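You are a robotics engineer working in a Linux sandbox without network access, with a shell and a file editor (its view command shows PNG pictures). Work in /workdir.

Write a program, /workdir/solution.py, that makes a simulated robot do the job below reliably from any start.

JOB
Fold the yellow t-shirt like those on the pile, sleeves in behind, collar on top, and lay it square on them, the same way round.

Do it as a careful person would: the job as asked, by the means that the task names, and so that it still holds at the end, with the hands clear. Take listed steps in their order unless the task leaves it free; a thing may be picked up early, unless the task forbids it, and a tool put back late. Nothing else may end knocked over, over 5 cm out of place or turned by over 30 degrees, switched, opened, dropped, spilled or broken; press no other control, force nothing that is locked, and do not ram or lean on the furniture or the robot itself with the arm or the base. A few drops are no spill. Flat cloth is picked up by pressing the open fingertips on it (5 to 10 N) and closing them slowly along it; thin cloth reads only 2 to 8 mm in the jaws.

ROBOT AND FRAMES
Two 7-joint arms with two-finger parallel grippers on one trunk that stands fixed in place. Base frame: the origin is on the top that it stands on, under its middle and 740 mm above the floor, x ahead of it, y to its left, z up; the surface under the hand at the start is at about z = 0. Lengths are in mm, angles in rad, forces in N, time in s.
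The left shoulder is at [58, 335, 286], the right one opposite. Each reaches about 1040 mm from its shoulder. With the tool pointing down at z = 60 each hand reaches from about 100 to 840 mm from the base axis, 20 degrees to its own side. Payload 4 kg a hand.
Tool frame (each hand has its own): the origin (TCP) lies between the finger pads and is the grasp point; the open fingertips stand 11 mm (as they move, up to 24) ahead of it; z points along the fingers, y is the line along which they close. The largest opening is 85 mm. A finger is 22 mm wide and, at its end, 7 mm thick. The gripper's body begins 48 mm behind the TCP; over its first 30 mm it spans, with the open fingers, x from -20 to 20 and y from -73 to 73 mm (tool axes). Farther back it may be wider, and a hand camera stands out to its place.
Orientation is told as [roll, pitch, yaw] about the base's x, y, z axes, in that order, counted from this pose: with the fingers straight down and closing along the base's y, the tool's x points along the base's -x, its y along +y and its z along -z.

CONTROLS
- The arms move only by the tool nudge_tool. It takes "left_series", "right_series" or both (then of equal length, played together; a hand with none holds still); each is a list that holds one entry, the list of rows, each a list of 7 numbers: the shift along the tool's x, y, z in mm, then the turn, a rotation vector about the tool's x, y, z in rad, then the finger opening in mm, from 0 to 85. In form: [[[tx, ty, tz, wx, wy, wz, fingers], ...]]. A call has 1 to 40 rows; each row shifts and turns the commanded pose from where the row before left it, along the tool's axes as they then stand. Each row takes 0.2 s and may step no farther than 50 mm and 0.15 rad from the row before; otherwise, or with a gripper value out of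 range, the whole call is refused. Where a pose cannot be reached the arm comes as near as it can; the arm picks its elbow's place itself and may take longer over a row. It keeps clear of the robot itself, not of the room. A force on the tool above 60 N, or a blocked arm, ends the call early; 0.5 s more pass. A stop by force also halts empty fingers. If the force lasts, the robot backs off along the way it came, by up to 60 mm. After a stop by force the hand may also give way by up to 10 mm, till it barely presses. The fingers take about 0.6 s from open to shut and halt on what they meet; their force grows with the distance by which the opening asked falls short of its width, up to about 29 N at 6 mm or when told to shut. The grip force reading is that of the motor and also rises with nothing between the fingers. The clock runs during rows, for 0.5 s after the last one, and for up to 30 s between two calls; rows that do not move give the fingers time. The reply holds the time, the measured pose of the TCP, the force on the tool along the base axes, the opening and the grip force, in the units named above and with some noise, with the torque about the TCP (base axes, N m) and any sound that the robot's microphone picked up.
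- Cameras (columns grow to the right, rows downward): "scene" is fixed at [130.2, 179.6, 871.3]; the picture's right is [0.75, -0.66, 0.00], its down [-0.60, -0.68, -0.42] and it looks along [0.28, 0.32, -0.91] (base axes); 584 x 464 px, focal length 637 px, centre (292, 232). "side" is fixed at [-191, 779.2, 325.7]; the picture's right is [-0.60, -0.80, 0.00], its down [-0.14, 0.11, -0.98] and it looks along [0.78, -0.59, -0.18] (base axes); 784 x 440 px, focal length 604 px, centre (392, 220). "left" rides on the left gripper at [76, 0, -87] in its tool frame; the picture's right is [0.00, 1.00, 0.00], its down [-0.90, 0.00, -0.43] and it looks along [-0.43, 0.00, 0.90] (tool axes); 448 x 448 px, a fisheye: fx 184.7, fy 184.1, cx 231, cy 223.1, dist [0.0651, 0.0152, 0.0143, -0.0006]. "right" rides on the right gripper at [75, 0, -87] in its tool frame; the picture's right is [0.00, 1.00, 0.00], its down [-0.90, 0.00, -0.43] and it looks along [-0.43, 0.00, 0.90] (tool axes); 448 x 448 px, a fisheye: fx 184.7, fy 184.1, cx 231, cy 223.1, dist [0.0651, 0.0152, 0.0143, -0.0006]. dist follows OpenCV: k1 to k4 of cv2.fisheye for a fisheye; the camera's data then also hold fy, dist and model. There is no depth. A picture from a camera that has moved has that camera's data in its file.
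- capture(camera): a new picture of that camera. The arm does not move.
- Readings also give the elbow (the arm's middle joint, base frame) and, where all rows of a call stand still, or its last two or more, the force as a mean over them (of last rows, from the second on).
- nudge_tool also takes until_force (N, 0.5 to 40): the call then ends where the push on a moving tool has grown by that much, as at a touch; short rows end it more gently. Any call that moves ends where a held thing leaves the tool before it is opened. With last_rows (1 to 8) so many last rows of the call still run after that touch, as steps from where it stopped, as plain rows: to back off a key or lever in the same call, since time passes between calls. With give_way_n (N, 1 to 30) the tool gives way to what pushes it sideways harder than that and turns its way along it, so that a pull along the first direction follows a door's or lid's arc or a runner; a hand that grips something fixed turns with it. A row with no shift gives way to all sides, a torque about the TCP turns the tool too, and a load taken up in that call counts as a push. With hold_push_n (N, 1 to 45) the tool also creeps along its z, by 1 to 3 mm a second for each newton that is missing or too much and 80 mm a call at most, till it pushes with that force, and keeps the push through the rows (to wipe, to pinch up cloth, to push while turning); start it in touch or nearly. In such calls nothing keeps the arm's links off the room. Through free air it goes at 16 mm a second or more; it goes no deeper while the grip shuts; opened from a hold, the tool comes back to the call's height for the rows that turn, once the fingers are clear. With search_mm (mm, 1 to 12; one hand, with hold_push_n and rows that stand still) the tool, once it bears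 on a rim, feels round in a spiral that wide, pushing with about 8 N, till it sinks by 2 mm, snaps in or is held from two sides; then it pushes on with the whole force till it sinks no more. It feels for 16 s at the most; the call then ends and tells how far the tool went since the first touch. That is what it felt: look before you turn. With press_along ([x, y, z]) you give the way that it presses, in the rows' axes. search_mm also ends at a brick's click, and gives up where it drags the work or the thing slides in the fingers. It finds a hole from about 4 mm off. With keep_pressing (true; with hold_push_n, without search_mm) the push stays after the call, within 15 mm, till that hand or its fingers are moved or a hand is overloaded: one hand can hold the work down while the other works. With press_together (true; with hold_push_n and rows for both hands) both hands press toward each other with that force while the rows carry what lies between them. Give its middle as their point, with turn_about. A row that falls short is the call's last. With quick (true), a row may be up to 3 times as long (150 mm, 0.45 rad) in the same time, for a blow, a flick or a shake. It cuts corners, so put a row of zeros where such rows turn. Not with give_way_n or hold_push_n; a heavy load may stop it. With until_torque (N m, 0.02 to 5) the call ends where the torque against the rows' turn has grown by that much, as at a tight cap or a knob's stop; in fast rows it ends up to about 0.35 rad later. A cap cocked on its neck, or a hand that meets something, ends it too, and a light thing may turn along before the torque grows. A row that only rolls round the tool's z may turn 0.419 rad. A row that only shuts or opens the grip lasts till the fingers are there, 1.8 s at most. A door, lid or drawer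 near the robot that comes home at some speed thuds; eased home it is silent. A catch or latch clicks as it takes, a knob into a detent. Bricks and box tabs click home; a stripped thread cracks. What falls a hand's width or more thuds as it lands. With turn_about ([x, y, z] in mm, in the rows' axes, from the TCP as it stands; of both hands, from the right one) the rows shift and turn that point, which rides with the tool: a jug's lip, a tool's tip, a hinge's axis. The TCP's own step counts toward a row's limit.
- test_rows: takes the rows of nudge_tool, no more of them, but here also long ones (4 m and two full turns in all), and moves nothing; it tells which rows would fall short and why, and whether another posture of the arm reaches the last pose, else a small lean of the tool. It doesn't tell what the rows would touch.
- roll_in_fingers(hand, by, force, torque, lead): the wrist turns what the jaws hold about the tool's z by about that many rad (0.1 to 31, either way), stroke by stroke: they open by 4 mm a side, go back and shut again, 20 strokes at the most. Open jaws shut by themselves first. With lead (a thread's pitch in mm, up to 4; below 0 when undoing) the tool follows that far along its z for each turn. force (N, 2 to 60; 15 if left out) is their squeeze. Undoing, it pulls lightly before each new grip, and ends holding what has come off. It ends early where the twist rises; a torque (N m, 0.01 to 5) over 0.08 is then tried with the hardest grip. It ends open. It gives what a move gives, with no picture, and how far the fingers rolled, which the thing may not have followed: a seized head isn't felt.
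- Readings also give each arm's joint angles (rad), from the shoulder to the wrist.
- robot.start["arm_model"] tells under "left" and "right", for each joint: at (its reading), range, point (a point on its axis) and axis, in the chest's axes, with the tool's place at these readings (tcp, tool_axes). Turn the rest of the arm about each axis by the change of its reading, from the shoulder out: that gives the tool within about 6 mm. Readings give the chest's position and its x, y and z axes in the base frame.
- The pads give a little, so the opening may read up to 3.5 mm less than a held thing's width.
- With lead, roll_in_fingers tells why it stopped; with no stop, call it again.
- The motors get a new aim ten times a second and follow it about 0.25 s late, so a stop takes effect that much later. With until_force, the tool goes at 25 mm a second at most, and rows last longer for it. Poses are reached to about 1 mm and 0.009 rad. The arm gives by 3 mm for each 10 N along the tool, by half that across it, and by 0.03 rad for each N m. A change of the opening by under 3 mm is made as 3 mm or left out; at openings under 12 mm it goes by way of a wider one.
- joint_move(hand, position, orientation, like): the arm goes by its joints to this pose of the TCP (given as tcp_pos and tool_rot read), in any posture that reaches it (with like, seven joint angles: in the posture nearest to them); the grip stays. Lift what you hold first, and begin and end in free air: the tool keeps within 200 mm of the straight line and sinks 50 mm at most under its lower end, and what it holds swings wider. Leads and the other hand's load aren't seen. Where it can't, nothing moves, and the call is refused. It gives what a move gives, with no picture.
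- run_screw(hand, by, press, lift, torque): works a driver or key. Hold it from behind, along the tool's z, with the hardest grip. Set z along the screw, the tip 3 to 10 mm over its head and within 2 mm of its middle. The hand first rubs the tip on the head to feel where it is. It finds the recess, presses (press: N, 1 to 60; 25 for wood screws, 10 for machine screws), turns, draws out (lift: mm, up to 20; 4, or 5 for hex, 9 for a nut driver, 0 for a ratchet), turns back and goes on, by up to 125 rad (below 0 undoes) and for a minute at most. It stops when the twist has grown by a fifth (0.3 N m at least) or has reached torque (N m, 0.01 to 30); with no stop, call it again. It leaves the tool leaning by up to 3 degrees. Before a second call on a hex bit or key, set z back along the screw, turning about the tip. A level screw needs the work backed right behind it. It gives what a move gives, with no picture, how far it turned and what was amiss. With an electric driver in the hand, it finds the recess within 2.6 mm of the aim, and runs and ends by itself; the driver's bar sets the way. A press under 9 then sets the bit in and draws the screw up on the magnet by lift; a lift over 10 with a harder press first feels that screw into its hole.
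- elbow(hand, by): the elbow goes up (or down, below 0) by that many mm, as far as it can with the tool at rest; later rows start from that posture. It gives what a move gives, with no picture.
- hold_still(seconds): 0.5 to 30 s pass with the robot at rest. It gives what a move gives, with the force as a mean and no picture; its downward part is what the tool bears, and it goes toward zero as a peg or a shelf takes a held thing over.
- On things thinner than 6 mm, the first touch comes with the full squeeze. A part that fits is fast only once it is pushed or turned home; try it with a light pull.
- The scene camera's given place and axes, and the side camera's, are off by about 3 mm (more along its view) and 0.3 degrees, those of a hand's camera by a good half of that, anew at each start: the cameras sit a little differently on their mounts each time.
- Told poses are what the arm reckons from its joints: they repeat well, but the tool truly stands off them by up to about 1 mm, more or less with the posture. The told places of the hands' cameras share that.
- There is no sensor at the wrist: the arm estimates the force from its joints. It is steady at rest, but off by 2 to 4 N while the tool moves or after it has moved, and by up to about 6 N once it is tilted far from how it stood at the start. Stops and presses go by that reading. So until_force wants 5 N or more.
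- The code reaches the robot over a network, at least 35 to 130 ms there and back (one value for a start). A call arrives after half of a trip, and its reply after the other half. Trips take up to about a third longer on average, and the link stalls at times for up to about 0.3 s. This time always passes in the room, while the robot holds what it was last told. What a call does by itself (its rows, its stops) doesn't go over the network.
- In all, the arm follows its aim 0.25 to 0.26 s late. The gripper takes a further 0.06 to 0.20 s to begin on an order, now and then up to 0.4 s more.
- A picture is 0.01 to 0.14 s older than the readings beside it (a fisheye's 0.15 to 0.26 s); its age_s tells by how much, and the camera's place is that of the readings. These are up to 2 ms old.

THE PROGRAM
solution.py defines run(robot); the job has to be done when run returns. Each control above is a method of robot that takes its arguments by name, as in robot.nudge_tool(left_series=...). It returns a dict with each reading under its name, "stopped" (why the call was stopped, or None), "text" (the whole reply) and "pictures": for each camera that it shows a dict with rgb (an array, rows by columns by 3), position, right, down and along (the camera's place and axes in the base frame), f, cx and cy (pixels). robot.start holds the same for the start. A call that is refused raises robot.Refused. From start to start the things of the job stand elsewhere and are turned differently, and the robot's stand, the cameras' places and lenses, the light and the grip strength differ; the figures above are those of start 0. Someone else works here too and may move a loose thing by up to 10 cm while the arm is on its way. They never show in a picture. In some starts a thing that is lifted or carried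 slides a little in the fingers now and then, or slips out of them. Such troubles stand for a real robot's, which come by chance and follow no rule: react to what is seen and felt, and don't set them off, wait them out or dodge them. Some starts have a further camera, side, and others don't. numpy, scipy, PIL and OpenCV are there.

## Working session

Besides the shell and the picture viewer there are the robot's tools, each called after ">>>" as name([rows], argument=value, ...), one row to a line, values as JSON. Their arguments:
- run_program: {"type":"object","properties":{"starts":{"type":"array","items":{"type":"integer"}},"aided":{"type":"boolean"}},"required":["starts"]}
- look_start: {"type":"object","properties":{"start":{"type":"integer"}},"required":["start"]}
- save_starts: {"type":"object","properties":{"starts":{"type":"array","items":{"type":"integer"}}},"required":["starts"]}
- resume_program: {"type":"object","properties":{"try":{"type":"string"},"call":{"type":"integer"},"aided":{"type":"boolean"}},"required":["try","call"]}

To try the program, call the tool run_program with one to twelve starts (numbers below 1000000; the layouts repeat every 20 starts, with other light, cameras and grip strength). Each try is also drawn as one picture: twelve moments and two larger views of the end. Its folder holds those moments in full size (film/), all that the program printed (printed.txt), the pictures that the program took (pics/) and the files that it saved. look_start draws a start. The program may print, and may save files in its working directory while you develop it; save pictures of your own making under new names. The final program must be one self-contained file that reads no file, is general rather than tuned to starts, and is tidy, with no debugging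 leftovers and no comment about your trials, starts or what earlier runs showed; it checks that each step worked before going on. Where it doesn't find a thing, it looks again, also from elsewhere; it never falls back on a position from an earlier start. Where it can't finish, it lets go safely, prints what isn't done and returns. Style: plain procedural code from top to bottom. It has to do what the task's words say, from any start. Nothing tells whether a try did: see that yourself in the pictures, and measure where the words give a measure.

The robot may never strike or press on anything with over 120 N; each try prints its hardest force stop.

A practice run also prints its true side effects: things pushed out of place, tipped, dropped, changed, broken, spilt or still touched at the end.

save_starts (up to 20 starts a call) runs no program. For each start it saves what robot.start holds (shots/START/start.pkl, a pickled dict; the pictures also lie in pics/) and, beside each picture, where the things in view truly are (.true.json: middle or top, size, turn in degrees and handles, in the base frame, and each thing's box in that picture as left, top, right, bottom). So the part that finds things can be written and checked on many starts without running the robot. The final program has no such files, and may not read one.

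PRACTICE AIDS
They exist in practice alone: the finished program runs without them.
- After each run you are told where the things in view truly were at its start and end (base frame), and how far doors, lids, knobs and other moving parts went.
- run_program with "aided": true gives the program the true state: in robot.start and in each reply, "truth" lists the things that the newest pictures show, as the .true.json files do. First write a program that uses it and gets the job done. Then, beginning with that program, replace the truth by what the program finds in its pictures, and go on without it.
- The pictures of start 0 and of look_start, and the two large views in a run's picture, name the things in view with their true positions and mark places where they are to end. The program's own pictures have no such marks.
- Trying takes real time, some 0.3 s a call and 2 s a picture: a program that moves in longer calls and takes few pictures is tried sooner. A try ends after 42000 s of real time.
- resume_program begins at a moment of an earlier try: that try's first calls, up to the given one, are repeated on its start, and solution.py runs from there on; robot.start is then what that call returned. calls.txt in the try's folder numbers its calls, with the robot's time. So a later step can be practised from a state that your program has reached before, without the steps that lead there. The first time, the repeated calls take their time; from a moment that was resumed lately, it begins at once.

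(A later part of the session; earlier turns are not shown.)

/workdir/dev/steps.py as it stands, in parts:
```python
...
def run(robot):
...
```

```bash
cd /workdir; cat dev/steps.py; cat dev/wrap.py; cat dev/resume.py; cat dev/mont.py dev/looks.py
```

```text
# ---------------------------------------------------------------- looking

UPRIGHT = np.zeros(3)
CLOTH_TOP = 4.0
PILE_TOP = 40.0
P = dict(splay=0.15, turn_max=25, lean_end=0.35, tuck_T=40)


def picture_from(robot, camera):
    return robot.capture(camera=camera)["pictures"][camera]


def lookout(hand, place, height=400.0):
    """A hand pose with its camera over this place."""
    out = unit(flat(place - state[hand]["shoulder"]))
    best = None
    for swing, back in itertools.product((0.0, 0.8, -0.8, 1.6, -1.6), (0.0, 0.15, 0.3, -0.15)):
        yaw, lean = heading(out) + swing, -back * out
        axes = tool_axes(yaw, lean)
        tip = flat(place) + height * UP - 0.5 * height * back * out - axes @ (CAMERA_OUT, 0, -87 - TIP)
        merit = min(reach_margin(hand, tip, lean), 25) - 10 * abs(back) - 2 * abs(swing)
        if best is None or merit > best[0]:
            best = (merit, (tip, yaw, lean, 85.0))
    return best[1]


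def rest_pose(hand):
    """Up and out of the other hand's way."""
    out = state["along"]
    return flat(state[hand]["shoulder"]) + 400 * out + 200 * UP, heading(out), UPRIGHT, 85.0


def settle(robot, hand):
    """Brings the elbow back over the line from the shoulder to the wrist."""
    reading = state["reading"]
    joints = reading[hand + "_joint angles"]
    if abs(joints[2]) > 0.6:
        tip, yaw, lean = pose(hand)
        bearing = heading(wrist_of(hand, tip, lean) - state[hand]["shoulder"])
        sense = state[hand]["sense"]
        like = [sense * bearing, 0.3, 0.0, joints[3], 0.0, joints[5], sense * twist_of(hand, tip, yaw, lean)]
        try:
            keep(robot.joint_move(hand=hand, position=list(reading[hand + "_tcp_pos"]),
                                  orientation=list(reading[hand + "_tool_rot"]), like=[float(q) for q in like]))
        except robot.Refused as e:
            print('settle refused', e)


def shirt_points(robot, hand, place, height=CLOTH_TOP):
    rgb, places = top_view(picture_from(robot, hand), place, height, 340)
    return places[largest_patch(yellow_cells(rgb))]


def look_at_shirt(robot, place, height=CLOTH_TOP):
    near, far = state["near"], state["far"]
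    move(robot, {far: [rest_pose(far)]})
    move(robot, {near: [lookout(near, place)]})
    keep(robot.hold_still(seconds=0.5))
    return shirt_points(robot, near, place, height)


def look_at_pile(robot, place):
    far = state["far"]
    move(robot, {far: [lookout(far, place, 330)]})
    rgb, places = top_view(picture_from(robot, far), place, PILE_TOP - 5, 220, 1.0)
    return measure_pile(places[largest_patch(blue_cells(rgb))])


def straight_edge(points, along, out, low, high):
    """Fits the patch's edge toward out, between two marks along it: a place on it and its direction."""
    u, v = points @ along, points @ out
    marks = np.arange(low, high, 6.0)
    rim = np.array([(m, v[np.abs(u - m) < 3].max()) for m in marks if np.any(np.abs(u - m) < 3)])
    slopes = (rim[len(rim) // 2:, 1][:len(rim) // 2] - rim[:len(rim) // 2, 1]) / (rim[len(rim) // 2, 0] - rim[0, 0])
    slope = np.median(slopes)
    return np.median(rim[:, 1] - slope * rim[:, 0]) * out, unit(along + slope * out)


def measure_body(points, up, length):
    """Axes and width of a shape with two straight sides that run this far up from the hem; origin mid hem."""
    for _ in range(2):
        right, y = np.cross(up, UP), points @ up
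        sides = [straight_edge(points, up, s * right, y.min() + 25, y.min() + length) for s in (-1, 1)]
        up = unit(sides[0][1] + sides[1][1])
    right, y = np.cross(up, UP), points @ up
    level = y.min() + length / 2
    offsets = [(place + (level - place @ up) / (along @ up) * along) @ right for place, along in sides]
    x = points @ right - np.mean(offsets)
    hem = np.percentile(y[np.abs(x) < 40], 0.2)
    return dict(middle=np.mean(offsets) * right + hem * up, up=up, right=right, half=(offsets[1] - offsets[0]) / 2,
                hem=0.0, x=x, y=y - hem, taper=np.degrees(wrap(heading(sides[0][1]) - heading(sides[1][1]))))


# ---------------------------------------------------------------- planning

def room_margin(places, pile):
    """How far cloth at these places stays from the pile, the robot's feet and the table's edges."""
    offset = places - pile["middle"]
    gap = np.hypot(np.maximum(np.abs(offset @ pile["right"]) - pile["width"] / 2, 0),
                   np.maximum(np.abs(offset @ pile["up"]) - pile["length"] / 2, 0)) - 25
    feet = [np.linalg.norm((places - foot)[..., :2], axis=-1) - 60
            for foot in (np.zeros(3), state["left"]["shoulder"], state["right"]["shoulder"])]
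    across = places @ state["across"]
    return np.minimum.reduce([gap, *feet, across - state["table"][0], state["table"][1] - across])


def top_at(shirt, x):
    return shirt["y"][np.abs(shirt["x"] - x) < 4].max()


def crease_points(shirt, x):
    """The two pinch points, by hand, on the fold line that runs up the shirt at x."""
    line = shirt["middle"] + x * shirt["right"]
    ends = [line + (top_at(shirt, x) - 18) * shirt["up"], line + (shirt["hem"] + 13) * shirt["up"]]
    ends.sort(key=lambda p: p @ state["across"])
    return {state["near"]: ends[0], state["far"]: ends[1]}


def plan_first_fold(shirt, pile, width):
    """A shift of the spread shirt, then where its first fold is to lie and by how much it is turned."""
    near, far = state["near"], state["far"]
    side = np.sign(-state["along"] @ shirt["right"])
    ends, out = crease_points(shirt, side * width / 2), side * shirt["right"]
    middle, bar = (ends[near] + ends[far]) / 2, (ends[near] - ends[far]) / 2
    ticks = np.arange(-320, 321, 8.0)
    shifts = np.array([(x, y, 0) for x in ticks for y in ticks])
    spots = middle + shifts
    best = None
    for turn in np.radians(np.arange(-P['turn_max'], P['turn_max'] + 1, 5.0)):
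        new_out, new_bar = spin(turn * UP) @ out, spin(turn * UP) @ bar
        margins = []
        for hand, sign in ((near, 1), (far, -1)):
            margins += [reach_margin(hand, spots + sign * new_bar + 10 * UP) + 30,
                        reach_margin(hand, spots + sign * new_bar - (width - 12) * new_out + 20 * UP)]
        margins += [room_margin(spots + f * new_bar + d * new_out, pile)
                    for f in np.linspace(-1, 1, 7) for d in (12, 12 - width / 2 - shirt["half"])]
        merit = np.minimum(np.minimum.reduce(margins), 25) - 25 * abs(turn) - 0.01 * np.linalg.norm(shifts, axis=1)
        if best is None or merit.max() > best[0]:
            best = (merit.max(), spots[np.argmax(merit)], turn, np.minimum.reduce(margins)[np.argmax(merit)])
    _, spot, turn, margin = best
    way = spin(turn / 2 * UP) @ out
    reach = np.minimum.reduce([reach_margin(hand, ends[hand] + shifts + 20 * UP) for hand in HANDS])
    corners = [(x * shirt["half"], shirt["hem"] + 13) for x in (-1, 1)] + [(x * shirt["span"], 70) for x in (-1, 1)]
    room = np.minimum.reduce([room_margin(shirt["middle"] + x * shirt["right"] + y * shirt["up"] + shifts, pile)
                              for x, y in corners])
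    pull = (spot - spots) @ way - abs(turn) * np.linalg.norm(bar)
    sway = np.linalg.norm(np.cross(spot - spots, way), axis=1)
    fit = np.minimum.reduce([reach, room + 25, pull + 20, 55 - sway])
    shift = shifts[np.argmax(np.minimum(fit, 18) - 0.02 * np.linalg.norm(shifts, axis=1))]
    still = fit[len(shifts) // 2] > 5
    k = len(shifts) // 2 if still else np.argmax(np.minimum(fit, 18) - 0.02 * np.linalg.norm(shifts, axis=1))
    print('plan: margin %.0f turn %.0f spot %.0f %.0f | shift %.0f %.0f fit %.0f pull %.0f sway %.0f' % (
        margin, np.degrees(turn), spot @ state['along'], spot @ state['across'], shifts[k] @ state['along'], shifts[k] @ state['across'], fit[k], pull[k], sway[k]))
    return (None if still else shift), ends, out, spot, turn


def fitted_lean(hand, tip, wish, way, side=None):
    """The lean nearest to the wished one with which the arm reaches that place."""
    forward, sideways = (grid.ravel() for grid in np.meshgrid(np.arange(-0.9, 0.31, 0.03), np.arange(-0.3, 0.31, 0.03)))
    if side is not None:
        sideways = np.abs(sideways)
    leans = wish + np.outer(forward, way) + np.outer(sideways, np.cross(way, UP) if side is None else side)
    merit = np.minimum(reach_margin(hand, tip, leans), 14) - 12 * np.hypot(forward, 1.5 * sideways)
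    return leans[np.argmax(merit)]


# ---------------------------------------------------------------- handling cloth

def camera_yaw(hand, place, line):
    """Of the two yaws that put the fingers' width along this line, the one with the wrist less twisted."""
    return min((heading(line), heading(-line)), key=lambda yaw: abs(twist_of(hand, place, yaw, UPRIGHT)))


def pinch(robot, grips, opening, push=7.0):
    """grips: for each hand (place, yaw, lean)."""
    move(robot, {hand: [(place + 50 * UP, yaw, lean, opening), (place + 6 * UP, yaw, lean, opening)]
                 for hand, (place, yaw, lean) in grips.items()})
    rows = [[0, 0, 0, 0, 0, 0, opening]] * 4
    rows += [[0.7 * (-1) ** k, 0, 0, 0, 0, 0, opening * (1 - k / 8)] for k in range(1, 9)] + [[0] * 7] * 2
    keep(robot.nudge_tool(**{hand + "_series": [rows] for hand in grips}, hold_push_n=push))


def let_go(robot, hands, way, opening=24.0):
    paths = {}
    for hand in hands:
        tip, yaw, lean = pose(hand)
        back = -tool_axes(yaw, lean)[:, 2]
        keys = [tip + 0.7 * back, tip + 1.4 * back, tip + 2.1 * back, tip + 12 * back + 4 * way, tip + 25 * back + 10 * way,
                tip + 25 * back + 10 * way + 60 * UP]
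        paths[hand] = [(key, yaw, fitted_lean(hand, key, lean, way), opening) for key in keys]
    move(robot, paths, step=30)


def slide(robot, shirt, shift):
    near = state["near"]
    way = unit(shift)
    place = shirt["middle"] + 85 * way
    yaw = camera_yaw(near, place + shift / 2, way)
    move(robot, {near: [(place + 80 * UP, yaw, UPRIGHT, 85), (place - 6 * UP, yaw, UPRIGHT, 85)]})
    step = tool_axes(yaw).T @ shift
    count = int(np.ceil(np.linalg.norm(shift) / 12))
    rows = [[0, 0, 0, 0, 0, 0, 85]] * 3 + [[*map(float, step / count), 0, 0, 0, 85]] * count
    keep(robot.nudge_tool(**{near + "_series": [rows]}, hold_push_n=5))
    move(robot, {near: [(pose(near)[0] + 80 * UP, yaw, UPRIGHT, 85)]})


def carry(robot, grips, way, keys, step=25.0, close=False):
    """Moves the held line through keys of (its middle, its turn, forward lean)."""
    middle = sum(place for place, _, _ in grips.values()) / 2
    paths = {hand: [] for hand in grips}
    for place, turn, forward in keys:
        rotation = spin(turn * UP)
        for hand, (start, yaw, lean) in grips.items():
            arm = rotation @ (start - middle)
            wish = rotation @ (lean + forward * way)
            paths[hand].append((place + arm, yaw + turn, fitted_lean(hand, place + arm, wish, rotation @ way,
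                                                                     unit(arm) if close else None), 0))
    return move(robot, paths, step=step)


def tuck(robot, ends, out, flap, spot, turn, back):
    """Lifts the fold line till the flap hangs free and draws it outward, so that the flap goes under."""
    near, far = state["near"], state["far"]
    grips = {hand: (ends[hand], camera_yaw(hand, ends[hand], np.cross(out, UP)), UPRIGHT) for hand in HANDS}
    for hand in (near, far):
        place, yaw, lean = grips[hand]
        move(robot, {hand: [(place + 100 * UP, yaw, fitted_lean(hand, place + 100 * UP, lean, out), 36)]})
        settle(robot, hand)
    pinch(robot, grips, 36)
    middle = (ends[near] + ends[far]) / 2
    top = middle - back * out
    carry(robot, grips, out, [(middle - 0.12 * back * out + 45 * UP, 0, 0), (middle - 0.5 * back * out + 0.8 * flap * UP, 0, 0),
                              (top + flap * UP, 0, 0), (top + flap * UP, 0, 0)])
    dbg(robot, 'lifted')
    run_length = np.linalg.norm(spot - top)
    marks = [(10, flap - 22), (45, flap - 32), ((run_length + 0) / 2, flap / 2), (run_length - 45, 32), (run_length - 10, 18), (run_length, 10)]
    keys = [(top + (spot - top) * s / run_length + z * UP, turn * s / run_length, P['lean_end'] * (s / run_length) ** 2) for s, z in marks]
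    carry(robot, grips, out, keys[:3], 20)
    dbg(robot, 'half down')
    carry(robot, grips, out, keys[3:], 20)
    dbg(robot, 'down')
    let_go(robot, HANDS, spin(turn * UP) @ out)


def fold_onto_pile(robot, strip, pile):
    near, far = state["near"], state["far"]
    inset = strip["half"] - 20
    shoulder = np.mean([top_at(strip, s * (strip["half"] - 12)) for s in (-1, 1)])
    cross = shoulder / 2 - 3
    middle, way = strip["middle"] + cross * strip["up"], -strip["up"]
    bar = strip["right"] * np.sign(strip["right"] @ state["along"])
    grips = {near: (middle + inset * bar, heading(bar), 1.4 * P['splay'] * bar), far: (middle - inset * bar, heading(bar), -0.6 * P['splay'] * bar)}
    for hand in (near, far):
        place, yaw, lean = grips[hand]
        away = (place - middle) * 0.8
        move(robot, {hand: [(place + away + 110 * UP, yaw, lean, 44)]})
        settle(robot, hand)
    pinch(robot, grips, 44, 8)
    dbg(robot, 'cross pinched')
    hang = strip["y"].max() - cross - 15
    high = hang + PILE_TOP + 15
    carry(robot, grips, way, [(middle + 40 * UP, 0, 0), (middle + 110 * UP, 0, 0)], close=True)
    dbg(robot, 'half up')
    carry(robot, grips, way, [(middle + high * UP, 0, 0)], close=True)
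    dbg(robot, 'hangs')
    turn = wrap(heading(pile["up"]) - heading(strip["up"]))

    def at(s, z, lean=0.0):
        return pile["middle"] - s * pile["up"] + z * UP, turn, lean

    start = at(-140, high)
    keys = [(middle + high * UP + (start[0] - middle - high * UP) * f, turn * f, 0) for f in np.linspace(0.2, 1, 5)]
    carry(robot, grips, way, keys + [at(-140, hang + 3)], 30, close=True)
    dbg(robot, 'before pile')
    carry(robot, grips, way, [at(-70, hang + 3), at(-20, hang - 10)], 20, close=True)
    dbg(robot, 'brushing')
    carry(robot, grips, way, [at(25, 125, 0.1), at(52, 88, 0.2), at(70, 64, 0.3), at(77, 54, 0.35)], 20, close=True)
    dbg(robot, 'on pile')
    let_go(robot, HANDS, -pile["up"], 30)


def run(robot):
    keep(robot.start)
    read_arms(robot.start)
    pictures = [robot.start["pictures"][name] for name in ("scene", "left", "right")]
    place, pile_place = locate(pictures, yellow_cells, CLOTH_TOP), locate(pictures, blue_cells, PILE_TOP)
    sign = np.sign(place[1])
    state["near"], state["far"] = near, far = HANDS if sign > 0 else HANDS[::-1]
    state["along"], state["across"] = unit((1, sign, 0)), unit((1, -sign, 0))
    state["table"] = (-237, 325)
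    pile = look_at_pile(robot, pile_place)
    print('pile', pile)
    width = pile["width"] + 12
    for _ in range(3):
        shirt = measure_shirt(look_at_shirt(robot, place))
        print('shirt', {k: v for k, v in shirt.items() if k not in 'xy'})
        shift, ends, out, spot, turn = plan_first_fold(shirt, pile, width)
        if shift is None:
            break
        slide(robot, shirt, shift)
        place = shirt["middle"] + shift
    flap = shirt["span"] - width / 2
    pull = (spot - (ends[near] + ends[far]) / 2) @ out - abs(turn) * 150
    tuck(robot, ends, out, flap, spot, turn, max(50, 165 - pull))
    out = spin(turn * UP) @ out
    body = measure_body(look_at_shirt(robot, spot - 120 * out), spin(turn * UP) @ shirt["up"], 170)
    dbg(robot, 'LOOK1')
    print('body', {k: v for k, v in body.items() if k not in 'xy'})
    side = -np.sign(out @ body["right"])
    ends = crease_points(body, side * (body["half"] - shirt["half"] + width / 2))
    out = side * body["right"]
    spot = (ends[near] + ends[far]) / 2 + P['tuck_T'] * out
    tuck(robot, ends, out, flap, spot, 0.0, 120)
    strip = measure_body(look_at_shirt(robot, spot - 70 * out, 8), body["up"], 290)
    dbg(robot, 'LOOK2')
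    print('strip', {k: v for k, v in strip.items() if k not in 'xy'})
    fold_onto_pile(robot, strip, pile)
    tip, yaw, lean = pose(near)
    move(robot, {near: [(tip + 100 * state['along'] + 60 * UP, yaw, lean, 30), rest_pose(near)]})
    move(robot, {far: [lookout(far, pile["middle"], 330)]})
    dbg(robot, 'END')


import time as _time, sys as _sys
_T = [_time.time()]
_keep = keep
def keep(reply):
    _keep(reply)
    r = reply
    f = _sys._getframe(1); names = []
    while f and len(names) < 3 and f.f_code.co_name != '<module>':
        names.append(f.f_code.co_name); f = f.f_back
    out = f"[{r['time_s']:.1f}] {'<'.join(names)} real {_time.time()-_T[0]:.0f}"
    for h in HANDS:
        p, y, l = pose(h)
        out += f" | {h[0]} {np.round(p).astype(int).tolist()} y{y:.2f} l{np.linalg.norm(l):.2f} Fz{r[h+'_ft_force'][2]} w{r[h+'_grip_width']} q137={r[h+'_joint angles'][0]:.1f},{r[h+'_joint angles'][2]:.1f},{r[h+'_joint angles'][6]:.1f}"
    for l in r['text'].split('\n'):
        if not l.startswith(('left_', 'right_', 'chest', 'time_s')) and 'joints allow' not in l and 'so far' not in l: out += '\n    !! ' + l
    print(out)
    return reply

def dbg(robot, tag):
    n = []
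    for c in ('side', 'left', 'right'):
        try:
            r = robot.capture(camera=c)
        except robot.Refused:
            pass
    print('#', tag, [{k: v for k, v in t.items() if k in ('top_z', 'own_corners', 'neck', 'centre')} for t in r.get('truth', []) if 'yellow' in t['name']])

def dev_setup(robot, sign):
    for hand, s in (("left", 1), ("right", -1)):
        state[hand] = dict(shoulder=np.array([59.9, 330.0 * s, 285.6]), upper=420.8, fore=314.4, wrist=333.5, bow=2.042, shortest=243.2, sense=-s)
    keep(robot.hold_still(seconds=0.5))
    state["near"], state["far"] = HANDS if sign > 0 else HANDS[::-1]
    state["along"], state["across"] = unit((1, sign, 0)), unit((1, -sign, 0))
    state["table"] = (-237, 322)
    state["rest"] = {state["near"]: state["along"], state["far"]: state["along"]}

def dev_pile(x, y, deg):
    up = toward(np.radians(deg + 90))
    return dict(middle=np.array([x, y, 0.0]), up=up, right=np.cross(up, UP), width=152, length=164)
import sys, glob, cv2, numpy as np, os
# usage: mont.py run out cams from to [width]
run,out,cams=sys.argv[1:4]; lo=int(sys.argv[4]) if len(sys.argv)>4 else 1; hi=int(sys.argv[5]) if len(sys.argv)>5 else 9999
H=int(sys.argv[6]) if len(sys.argv)>6 else 400
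d=glob.glob(f'/workdir/runs/{run}*')[0]
fs=[f for f in sorted(glob.glob(d+'/pics/*.png')) if lo<=int(os.path.basename(f).split('_')[0])<=hi and os.path.basename(f)[:-4].split('_')[1] in cams.split(',')]
rows=[[]];w=0
for f in fs:
    im=cv2.imread(f); im=cv2.resize(im,(int(im.shape[1]*H/im.shape[0]),H),interpolation=cv2.INTER_AREA)
    cv2.putText(im,os.path.basename(f)[:-4],(5,20),0,0.6,(0,0,255),2)
    if w+im.shape[1]>2000: rows.append([]); w=0
    rows[-1].append(im); w+=im.shape[1]
rows=[np.hstack(r) for r in rows]; W=max(r.shape[1] for r in rows)
cv2.imwrite('/workdir/pics/'+out,np.vstack([np.pad(r,((0,0),(0,W-r.shape[1]),(0,0))) for r in rows]))
print(len(fs))
import sys, glob, json, cv2, numpy as np, os
sys.path.insert(0,'/workdir/dev')
import importlib.util
spec=importlib.util.spec_from_file_location('b','/workdir/dev/base.py'); b=importlib.util.module_from_spec(spec); spec.loader.exec_module(b)
from vis import loadpic
# usage: looks.py out half run:pic ...
out=sys.argv[1]; half=float(sys.argv[2]); ims=[]
for a in sys.argv[3:]:
    run,n=a.split(':')
    f=glob.glob(f'/workdir/runs/{run}/pics/{int(n):03d}_*.png')[0]
    p=loadpic(f)
    c=b.locate([p],b.yellow_cells,5)
    if c is None: c=b.locate([p],b.blue_cells,35)
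    rgb,pl=b.top_view(p,c,8,half,half/240)
    im=np.clip(rgb[::-1,:,::-1]*1.3,0,255).astype(np.uint8).copy()
    cv2.putText(im,a,(5,20),0,0.6,(0,0,255),2); ims.append(im[:480,:480])
while len(ims)%4 and len(ims)>4: ims.append(ims[0]*0)
cv2.imwrite('/workdir/pics/'+out,np.vstack([np.hstack(ims[i:i+4]) for i in range(0,len(ims),4)]))
```

```bash
cd /workdir; ls runs/008_start3 runs/008_start3/pics runs/008_start3/film; cat runs/008_start3/printed.txt | cut -c1-330
```

```text
runs/008_start3:
calls.txt
film
film.png
pics
printed.txt
solution.py

runs/008_start3/film:
00_0s.png
01_12s.png
02_17s.png
03_40s.png
04_48s.png
05_62s.png
06_76s.png
07_89s.png
08_94s.png
09_111s.png
10_120s.png
11_135s.png

runs/008_start3/pics:
000_left.json
000_left.png
000_right.json
000_right.png
000_scene.json
000_scene.png
000_side.json
000_side.png
002_left.json
002_left.png
008_right.json
008_right.png
016_right.json
016_right.png
024_side.json
024_side.png
025_left.json
025_left.png
026_right.json
026_right.png
028_side.json
028_side.png
029_left.json
029_left.png
030_right.json
030_right.png
033_side.json
033_side.png
034_left.json
034_left.png
035_right.json
035_right.png
041_right.json
041_right.png
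042_side.json
042_side.png
043_left.json
043_left.png
044_right.json
044_right.png
052_side.json
052_side.png
053_left.json
053_left.png
054_right.json
054_right.png
056_side.json
056_side.png
057_left.json
057_left.png
058_right.json
058_right.png
061_side.json
061_side.png
062_left.json
062_left.png
063_right.json
063_right.png
069_right.json
069_right.png
070_side.json
070_side.png
072_left.json
072_left.png
073_right.json
073_right.png
080_side.json
080_side.png
081_left.json
081_left.png
082_right.json
082_right.png
084_side.json
084_side.png
085_left.json
085_left.png
086_right.json
086_right.png
088_side.json
088_side.png
089_left.json
089_left.png
090_right.json
090_right.png
093_side.json
093_side.png
094_left.json
094_left.png
095_right.json
095_right.png
097_side.json
097_side.png
098_left.json
098_left.png
099_right.json
099_right.png
101_side.json
101_side.png
102_left.json
102_left.png
103_right.json
103_right.png
108_side.json
108_side.png
109_left.json
109_left.png
110_right.json
110_right.png
[0.0] run real 0 | l [375, -30, 250] y-3.14 l0.00 Fz0.0 w85.1 q137=0.7,-0.2,2.2 | r [428, -458, 235] y-3.14 l0.00 Fz0.0 w85.1 q137=0.5,1.1,-2.4
[4.0] move<look_at_pile<run real 3 | l [242, -20, 219] y-1.09 l0.00 Fz2.0 w85.1 q137=1.2,0.1,0.0 | r [428, -458, 235] y-3.14 l0.00 Fz0.1 w85.1 q137=0.5,1.1,-2.4
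pile {'middle': array([274.11955632, -82.41021521,  -0.        ]), 'up': array([-0.92185364, -0.38753822,  0.        ]), 'right': array([-0.38753822,  0.92185364,  0.        ]), 'width': np.float64(151.68469765339722), 'length': np.float64(163.7723740605996), 'dent': np.float64(7.613508486526115)}
[5.7] move<look_at_shirt<run real 6 | l [343, 47, 200] y-0.79 l0.00 Fz0.9 w85.1 q137=1.0,0.2,0.1 | r [428, -458, 235] y-3.14 l0.00 Fz0.2 w85.1 q137=0.5,1.1,-2.4
[10.7] move<look_at_shirt<run real 9 | l [343, 47, 200] y-0.79 l0.00 Fz1.0 w85.1 q137=1.0,0.2,0.1 | r [422, -399, 288] y-0.19 l0.01 Fz-0.1 w85.1 q137=0.2,0.5,0.1
[11.8] look_at_shirt<run real 10 | l [343, 47, 200] y-0.79 l0.00 Fz0.9 w85.1 q137=1.0,0.2,0.1 | r [422, -399, 288] y-0.19 l0.01 Fz-0.2 w85.1 q137=0.2,0.5,0.1
shirt {'middle': array([ 497.08463998, -409.86342377,    0.        ]), 'up': array([-0.68072087, -0.7325429 , -0.        ]), 'right': array([-0.7325429 ,  0.68072087,  0.        ]), 'evenness': np.float32(0.99610484), 'hem': np.float64(-177.01186217121688), 'neck': np.float64(163.12370873483502), 'half': np.float64(133.216571405
plan: margin 23 turn 25 spot 440 -59 | shift -40 -74 fit 16 pull 25 sway 35
[14.6] move<slide<run real 17 | l [343, 47, 200] y-0.79 l0.00 Fz0.9 w85.1 q137=1.0,0.2,0.1 | r [415, -433, -7] y0.29 l0.00 Fz0.6 w85.1 q137=-0.1,0.2,1.0
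[17.2] slide<run real 56 | l [343, 47, 200] y-0.79 l0.00 Fz0.9 w85.1 q137=1.0,0.2,0.1 | r [337, -458, -11] y0.29 l0.01 Fz4.9 w85.1 q137=-0.4,0.1,1.1
[18.2] move<slide<run real 66 | l [343, 47, 200] y-0.79 l0.00 Fz0.8 w85.1 q137=1.0,0.2,0.1 | r [335, -458, 67] y0.29 l0.01 Fz-0.3 w85.1 q137=-0.2,0.3,1.0
[19.0] move<look_at_shirt<run real 67 | l [343, 47, 200] y-0.78 l0.00 Fz1.5 w85.1 q137=1.0,0.2,0.1 | r [336, -457, 67] y0.29 l0.01 Fz0.0 w85.1 q137=-0.2,0.3,1.0
[20.9] move<look_at_shirt<run real 68 | l [342, 47, 200] y-0.78 l0.00 Fz1.2 w85.1 q137=1.0,0.2,0.1 | r [344, -413, 289] y-0.28 l0.01 Fz0.2 w85.1 q137=0.1,0.4,-0.0
[22.0] look_at_shirt<run real 69 | l [343, 47, 200] y-0.78 l0.00 Fz1.2 w85.1 q137=1.0,0.2,0.1 | r [344, -413, 289] y-0.28 l0.01 Fz0.4 w85.1 q137=0.1,0.4,-0.0
shirt {'middle': array([ 420.19291621, -434.81938145,    0.        ]), 'up': array([-0.68072087, -0.7325429 , -0.        ]), 'right': array([-0.7325429 ,  0.68072087,  0.        ]), 'evenness': np.float32(0.9963794), 'hem': np.float64(-176.43199291230934), 'neck': np.float64(162.67018190044317), 'half': np.float64(132.7988778924
plan: margin 24 turn 25 spot 437 -63 | shift 0 0 fit 13 pull 32 sway 39
[25.0] move<tuck<run real 72 | l [342, 47, 200] y-0.78 l0.00 Fz1.2 w85.1 q137=1.0,0.2,0.1 | r [266, -480, 99] y0.82 l0.01 Fz-0.1 w36.5 q137=-0.4,0.3,1.6
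[28.0] move<tuck<run real 75 | l [471, -260, 100] y-2.32 l0.06 Fz1.4 w36.5 q137=0.9,-0.1,1.3 | r [266, -480, 100] y0.82 l0.01 Fz-0.1 w36.5 q137=-0.4,0.3,1.6
[29.4] move<pinch<tuck real 80 | l [473, -259, 7] y-2.32 l0.01 Fz1.1 w36.5 q137=0.9,-0.1,1.3 | r [267, -480, 6] y0.83 l0.00 Fz0.1 w36.5 q137=-0.6,0.1,1.7
[39.6] pinch<tuck<run real 333 | l [473, -260, 3] y-2.32 l0.01 Fz6.6 w4.5 q137=0.9,-0.1,1.3 | r [267, -480, 2] y0.83 l0.01 Fz7.8 w4.0 q137=-0.6,0.1,1.7
[42.2] move<carry<tuck real 386 | l [549, -330, 110] y-2.32 l0.32 Fz1.7 w4.5 q137=0.9,-0.2,1.4 | r [358, -565, 121] y0.82 l0.01 Fz0.0 w4.0 q137=-0.5,0.2,1.6
    !! left hand out of reach, approached as far as the arm can: row 9 (row 9: joint 4 at its end (1 is at the shoulder); short by 20.0 mm and 0.07 rad)
# lifted [{'centre': [454.0, -479.0, 48.0], 'top_z': 134.0, 'own_corners': [[623.0, -390.0, 2.0], [543.0, -318.0, 78.0], [370.0, -525.0, 12.0], [499.0, -639.0, 2.0]], 'neck': [338.0, -589.0, 56.0]}]
[43.5] move<carry<tuck real 411 | l [553, -334, 111] y-2.31 l0.35 Fz2.1 w4.5 q137=0.9,-0.2,1.4 | r [361, -570, 114] y0.83 l0.00 Fz-0.1 w4.0 q137=-0.5,0.2,1.6
    !! left hand out of reach, approached as far as the arm can: row 1 (row 1: joint 4 at its end (1 is at the shoulder); short by 8.0 mm and 0.035 rad)
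# half down [{'centre': [455.0, -481.0, 46.0], 'top_z': 128.0, 'own_corners': [[624.0, -391.0, 2.0], [545.0, -321.0, 79.0], [367.0, -522.0, 8.0], [499.0, -639.0, 2.0]], 'neck': [340.0, -591.0, 49.0]}]
[47.9] move<carry<tuck real 506 | l [311, -210, 10] y-1.89 l0.35 Fz3.7 w4.0 q137=1.5,0.3,0.5 | r [218, -498, 11] y1.26 l0.14 Fz1.6 w4.0 q137=-1.1,-0.2,2.4
# down [{'centre': [342.0, -404.0, 5.0], 'top_z': 27.0, 'own_corners': [[510.0, -269.0, 2.0], [343.0, -214.0, 1.0], [322.0, -492.0, 1.0], [491.0, -550.0, 3.0]], 'neck': [269.0, -547.0, 2.0]}]
[50.9] move<let_go<tuck real 542 | l [293, -205, 95] y-1.88 l0.35 Fz0.6 w24.0 q137=1.5,0.3,0.5 | r [207, -499, 96] y1.26 l0.15 Fz-1.0 w24.0 q137=-1.1,-0.1,2.4
[53.8] move<look_at_shirt<run real 544 | l [344, 48, 199] y-0.79 l0.01 Fz1.1 w85.1 q137=1.1,0.4,0.2 | r [207, -499, 95] y1.26 l0.15 Fz-0.7 w24.0 q137=-1.1,-0.1,2.4
[56.9] move<look_at_shirt<run real 547 | l [344, 47, 199] y-0.79 l0.00 Fz1.5 w85.1 q137=1.1,0.4,0.2 | r [305, -376, 289] y-0.19 l0.01 Fz-0.7 w85.1 q137=-0.8,-0.5,0.1
[58.0] look_at_shirt<run real 547 | l [344, 47, 199] y-0.79 l0.00 Fz1.7 w85.1 q137=1.1,0.4,0.2 | r [304, -376, 288] y-0.18 l0.00 Fz-0.8 w85.1 q137=-0.8,-0.5,0.1
# LOOK1 [{'centre': [342.0, -404.0, 4.0], 'top_z': 21.0, 'own_corners': [[510.0, -270.0, 2.0], [343.0, -214.0, 2.0], [323.0, -491.0, 1.0], [491.0, -550.0, 3.0]], 'neck': [269.0, -547.0, 2.0]}]
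body {'middle': array([ 405.06953867, -231.00076437,    0.        ]), 'up': array([-0.3314846 , -0.94346063,  0.        ]), 'right': array([-0.94346063,  0.3314846 ,  0.        ]), 'half': np.float64(109.07493939310848), 'hem': 0.0, 'taper': np.float64(1.095542727256131)}
[61.8] move<tuck<run real 553 | l [344, 47, 199] y-0.79 l0.00 Fz0.6 w85.1 q137=1.1,0.5,0.2 | r [355, -547, 100] y-1.91 l0.00 Fz-0.7 w36.5 q137=-0.8,-0.2,-1.4
[64.7] move<tuck<run real 555 | l [456, -262, 99] y-1.90 l0.03 Fz0.2 w36.0 q137=1.0,0.2,0.9 | r [355, -547, 100] y-1.91 l0.00 Fz-0.2 w36.5 q137=-0.8,-0.2,-1.4
[66.2] move<pinch<tuck real 561 | l [456, -263, 7] y-1.91 l0.00 Fz2.0 w36.0 q137=1.0,0.1,1.0 | r [356, -547, 6] y-1.91 l0.01 Fz-0.4 w36.5 q137=-0.7,-0.1,-1.5
[76.4] pinch<tuck<run real 787 | l [456, -264, 2] y-1.91 l0.01 Fz6.8 w4.0 q137=1.0,0.1,1.0 | r [357, -546, 2] y-1.91 l0.00 Fz6.8 w4.0 q137=-0.7,-0.1,-1.5
[78.8] move<carry<tuck real 834 | l [341, -222, 126] y-1.91 l0.00 Fz1.4 w4.0 q137=1.1,0.1,0.9 | r [242, -508, 127] y-1.91 l0.00 Fz0.3 w3.5 q137=-1.0,-0.2,-1.2
# lifted [{'centre': [286.0, -385.0, 56.0], 'top_z': 140.0, 'own_corners': [[354.0, -216.0, 89.0], [343.0, -215.0, 2.0], [323.0, -491.0, 4.0], [284.0, -477.0, 20.0]], 'neck': [231.0, -535.0, 60.0]}]
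[81.2] move<carry<tuck real 889 | l [418, -249, 64] y-1.91 l0.09 Fz2.8 w4.0 q137=1.0,0.1,0.9 | r [318, -533, 64] y-1.91 l0.09 Fz-1.0 w3.5 q137=-0.8,-0.2,-1.4
# half down [{'centre': [324.0, -398.0, 23.0], 'top_z': 78.0, 'own_corners': [[427.0, -241.0, 26.0], [343.0, -215.0, 1.0], [323.0, -491.0, 2.0], [288.0, -478.0, 4.0]], 'neck': [281.0, -551.0, 6.0]}]
[83.3] move<carry<tuck real 939 | l [494, -277, 12] y-1.91 l0.10 Fz2.0 w4.0 q137=0.9,0.1,1.0 | r [393, -559, 10] y-1.91 l0.35 Fz-1.0 w3.5 q137=-0.6,-0.1,-1.5
# down [{'centre': [364.0, -412.0, 7.0], 'top_z': 25.0, 'own_corners': [[471.0, -257.0, 1.0], [353.0, -220.0, 2.0], [328.0, -491.0, 1.0], [311.0, -487.0, 5.0]], 'neck': [321.0, -565.0, 2.0]}]
[85.9] move<let_go<tuck real 979 | l [503, -277, 94] y-1.91 l0.15 Fz1.2 w24.0 q137=0.9,0.1,1.0 | r [411, -566, 95] y-1.91 l0.35 Fz-0.5 w23.7 q137=-0.6,-0.1,-1.5
[88.8] move<look_at_shirt<run real 981 | l [342, 47, 200] y-0.78 l0.01 Fz0.8 w85.1 q137=1.1,0.4,0.1 | r [411, -566, 95] y-1.91 l0.35 Fz-0.7 w23.7 q137=-0.6,-0.1,-1.5
[92.6] move<look_at_shirt<run real 985 | l [343, 46, 200] y-0.78 l0.01 Fz0.9 w85.1 q137=1.1,0.4,0.1 | r [303, -379, 289] y-0.20 l0.00 Fz-0.6 w85.1 q137=-0.9,-0.6,0.1
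[93.7] look_at_shirt<run real 986 | l [342, 46, 200] y-0.78 l0.01 Fz0.8 w85.1 q137=1.1,0.4,0.1 | r [303, -379, 289] y-0.20 l0.00 Fz-0.6 w85.1 q137=-0.9,-0.6,0.1
# LOOK2 [{'centre': [364.0, -412.0, 6.0], 'top_z': 23.0, 'own_corners': [[466.0, -257.0, 2.0], [353.0, -220.0, 2.0], [328.0, -491.0, 1.0], [311.0, -486.0, 5.0]], 'neck': [321.0, -564.0, 2.0]}]
strip {'middle': array([ 421.1180035, -239.8692716,    0.       ]), 'up': array([-0.33651198, -0.94167918,  0.        ]), 'right': array([-0.94167918,  0.33651198,  0.        ]), 'half': np.float64(92.4259674478972), 'hem': 0.0, 'taper': np.float64(-0.5899903102584021)}
[96.3] move<fold_onto_pile<run real 990 | l [343, 46, 200] y-0.78 l0.01 Fz0.8 w85.1 q137=1.1,0.4,0.1 | r [490, -434, 110] y-0.34 l0.21 Fz-0.4 w44.0 q137=-0.6,-0.5,-0.4
[99.1] move<fold_onto_pile<run real 993 | l [249, -328, 113] y-0.36 l0.08 Fz1.5 w44.5 q137=1.5,0.4,-0.8 | r [490, -434, 110] y-0.34 l0.21 Fz-0.1 w44.0 q137=-0.6,-0.5,-0.4
    !! left hand out of reach, approached as far as the arm can: row 11 (row 11: the arm would meet the other arm; short by 19.0 mm and 0.017 rad)
[101.3] move<pinch<fold_onto_pile real 1003 | l [298, -367, 7] y-0.35 l0.09 Fz1.5 w44.5 q137=1.3,0.3,-0.9 | r [436, -414, 6] y-0.34 l0.21 Fz0.1 w44.0 q137=-0.5,-0.4,-0.5
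[111.3] pinch<fold_onto_pile<run real 1254 | l [299, -369, 4] y-0.35 l0.09 Fz7.8 w6.4 q137=1.3,0.3,-0.9 | r [436, -415, 6] y-0.34 l0.21 Fz8.2 w7.7 q137=-0.5,-0.4,-0.5
# cross pinched [{'centre': [367.0, -407.0, 6.0], 'top_z': 27.0, 'own_corners': [[463.0, -275.0, 2.0], [342.0, -238.0, 2.0], [337.0, -472.0, 1.0], [320.0, -467.0, 6.0]], 'neck': [332.0, -544.0, 2.0]}]
[113.4] move<carry<fold_onto_pile real 1305 | l [299, -364, 104] y-0.34 l0.12 Fz0.9 w6.4 q137=1.3,0.3,-0.9 | r [434, -414, 106] y-0.35 l0.21 Fz-1.1 w7.7 q137=-0.6,-0.5,-0.4
# half up [{'centre': [369.0, -395.0, 48.0], 'top_z': 127.0, 'own_corners': [[437.0, -334.0, 2.0], [324.0, -290.0, 2.0], [338.0, -375.0, 1.0], [367.0, -387.0, 1.0]], 'neck': [347.0, -490.0, 2.0]}]
[115.6] move<carry<fold_onto_pile real 1352 | l [299, -366, 224] y-0.34 l0.21 Fz1.4 w6.4 q137=1.3,0.2,-0.8 | r [435, -415, 224] y-0.34 l0.21 Fz0.3 w7.7 q137=-0.6,-0.6,-0.3
# hangs [{'centre': [371.0, -392.0, 159.0], 'top_z': 245.0, 'own_corners': [[423.0, -404.0, 81.0], [306.0, -343.0, 85.0], [319.0, -368.0, 105.0], [387.0, -376.0, 110.0]], 'neck': [372.0, -414.0, 65.0]}]
[120.4] move<carry<fold_onto_pile real 1456 | l [118, -69, 172] y-1.18 l0.09 Fz2.2 w6.4 q137=1.5,0.1,-0.3 | r [174, -202, 173] y-1.17 l0.21 Fz-0.5 w7.2 q137=-0.6,-0.7,-1.0
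# before pile [{'centre': [148.0, -139.0, 106.0], 'top_z': 193.0, 'own_corners': [[172.0, -188.0, 29.0], [139.0, -51.0, 34.0], [130.0, -84.0, 51.0], [171.0, -143.0, 57.0]], 'neck': [132.0, -157.0, 12.0]}]
[122.8] move<carry<fold_onto_pile real 1518 | l [227, -24, 159] y-1.17 l0.09 Fz1.2 w6.4 q137=1.2,0.1,0.1 | r [285, -156, 158] y-1.18 l0.22 Fz-0.1 w7.2 q137=-0.5,-1.0,-1.7
# brushing [{'centre': [236.0, -103.0, 97.0], 'top_z': 178.0, 'own_corners': [[217.0, -177.0, 43.0], [188.0, -13.0, 35.0], [198.0, -49.0, 48.0], [220.0, -113.0, 54.0]], 'neck': [187.0, -135.0, 19.0]}]
[125.6] move<carry<fold_onto_pile real 1591 | l [317, 14, 54] y-1.17 l0.36 Fz0.9 w6.4 q137=0.6,-0.1,0.9 | r [373, -121, 55] y-1.17 l0.41 Fz-2.5 w7.2 q137=-0.0,-0.7,-1.9
# on pile [{'centre': [289.0, -81.0, 49.0], 'top_z': 75.0, 'own_corners': [[250.0, -166.0, 54.0], [193.0, -12.0, 29.0], [211.0, -34.0, 48.0], [252.0, -103.0, 45.0]], 'neck': [207.0, -130.0, 42.0]}]
[128.3] move<let_go<fold_onto_pile real 1638 | l [334, 23, 138] y-1.17 l0.36 Fz-1.3 w30.4 q137=0.6,-0.0,0.8 | r [392, -118, 139] y-1.17 l0.40 Fz-0.5 w30.4 q137=-0.0,-0.7,-1.9
[132.7] move<run real 1642 | l [333, 23, 138] y-1.17 l0.36 Fz-1.1 w30.4 q137=0.6,-0.0,0.8 | r [343, -612, 200] y-0.79 l0.01 Fz-1.3 w84.8 q137=-1.4,-0.9,-0.4
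[134.3] move<run real 1643 | l [239, -15, 220] y-1.09 l0.00 Fz0.5 w85.1 q137=1.4,0.3,0.1 | r [343, -612, 200] y-0.79 l0.01 Fz-1.2 w84.8 q137=-1.4,-0.9,-0.4
# END [{'centre': [289.0, -81.0, 48.0], 'top_z': 68.0, 'own_corners': [[250.0, -167.0, 54.0], [194.0, -16.0, 27.0], [211.0, -35.0, 48.0], [252.0, -103.0, 45.0]], 'neck': [207.0, -131.0, 42.0]}]
```

View /workdir/runs/008_start3/film.png

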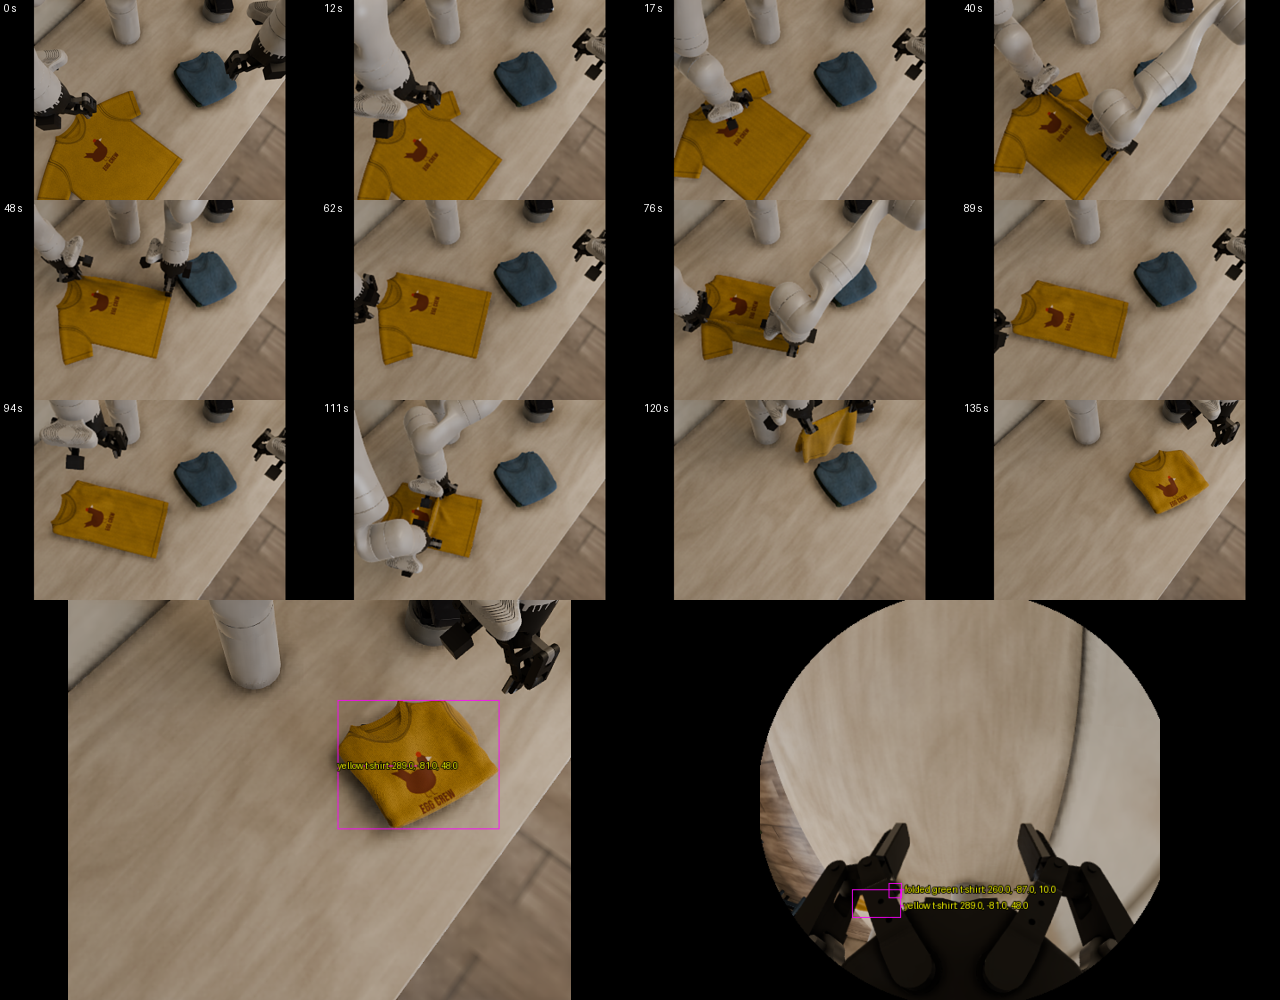

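```bash
cd /workdir; for s in 1 3 6 10 15 17; do echo $s $(ls runs/008_start$s/pics/*.png | xargs -n1 basename | tr '\n' ' ' | sed 's/.png//g'); done
```

```text
1 000_left 000_right 000_scene 000_side 002_right 008_left 017_left 026_side 027_left 028_right 030_side 031_left 032_right 035_side 036_left 037_right 043_left 044_side 045_left 046_right 054_side 055_left 056_right 058_side 060_left 061_right 063_side 064_left 065_right 071_left 072_side 073_left 074_right 082_side 083_left 084_right 086_side 087_left 088_right 090_side 091_left 092_right 095_side 096_left 097_right 099_side 100_left 101_right 103_side 104_left 105_right 110_side 111_left 112_right
3 000_left 000_right 000_scene 000_side 002_left 008_right 016_right 024_side 025_left 026_right 028_side 029_left 030_right 033_side 034_left 035_right 041_right 042_side 043_left 044_right 052_side 053_left 054_right 056_side 057_left 058_right 061_side 062_left 063_right 069_right 070_side 072_left 073_right 080_side 081_left 082_right 084_side 085_left 086_right 088_side 089_left 090_right 093_side 094_left 095_right 097_side 098_left 099_right 101_side 102_left 103_right 108_side 109_left 110_right
6 000_left 000_right 000_scene 000_side 002_left 008_right 016_side 017_left 018_right 021_side 022_left 023_right 025_side 026_left 027_right 034_right 035_side 036_left 037_right 045_side 046_left 047_right 049_side 050_left 051_right 054_side 055_left 056_right 062_right 063_side 064_left 065_right 073_side 074_left 075_right 077_side 078_left 079_right 081_side 082_left 083_right 086_side 087_left 088_right 090_side 091_left 092_right 094_side 095_left 096_right 102_side 103_left 104_right
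10 000_left 000_right 000_scene 000_side 002_right 008_left 016_left 024_side 025_left 026_right 029_side 030_left 031_right 033_side 034_left 035_right 041_left 042_side 043_left 044_right 053_side 054_left 055_right 057_side 058_left 059_right 062_side 063_left 064_right 070_left 071_side 072_left 073_right 080_side 081_left 082_right 084_side 085_left 086_right 088_side 089_left 090_right 093_side 094_left 095_right 097_side 098_left 099_right 102_side 103_left 104_right 109_side 110_left 111_right
15 000_left 000_right 000_scene 000_side 002_left 008_right 016_side 017_left 018_right 021_side 022_left 023_right 025_side 026_left 027_right 033_right 034_side 035_left 036_right 044_side 045_left 046_right 049_side 050_left 051_right 053_side 054_left 055_right 061_right 062_side 063_left 064_right 071_side 072_left 073_right 075_side 076_left 077_right 079_side 080_left 081_right 084_side 085_left 086_right 088_side 089_left 090_right 092_side 093_left 094_right 100_side 101_left 102_right
17 000_left 000_right 000_scene 000_side 002_right 008_left 017_left 025_side 026_left 027_right 030_side 031_left 032_right 034_side 035_left 036_right 043_left 044_side 045_left 046_right 054_side 055_left 056_right 058_side 059_left 061_right 063_side 064_left 065_right 072_left 073_side 074_left 075_right 082_side 083_left 084_right 086_side 087_left 088_right 090_side 091_left 092_right 095_side 096_left 097_right 099_side 100_left 101_right 103_side 104_left 105_right 110_side 111_left 112_right
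```

```bash
cd /workdir; cat > dev/ends.py <<'E'
import sys, glob, cv2, numpy as np
# usage: ends.py out run... : the two large end views of each film picture
ims=[]
for r in sys.argv[2:]:
    im=cv2.imread(f'/workdir/runs/{r}/film.png'); e=im[600:,:640].copy()
    cv2.putText(e,r,(5,20),0,0.6,(0,0,255),2); ims.append(e)
while len(ims)%3: ims.append(ims[0]*0)
cv2.imwrite('/workdir/pics/'+sys.argv[1],np.vstack([np.hstack(ims[i:i+3]) for i in range(0,len(ims),3)]))
E
python3 dev/ends.py e.png 008_start{1,3,6,10,15,17}; python3 dev/looks.py l.png 160 008_start1:112 008_start3:109 008_start6:103 008_start10:111 008_start15:101 008_start17:112
```

```text
(no output)
```

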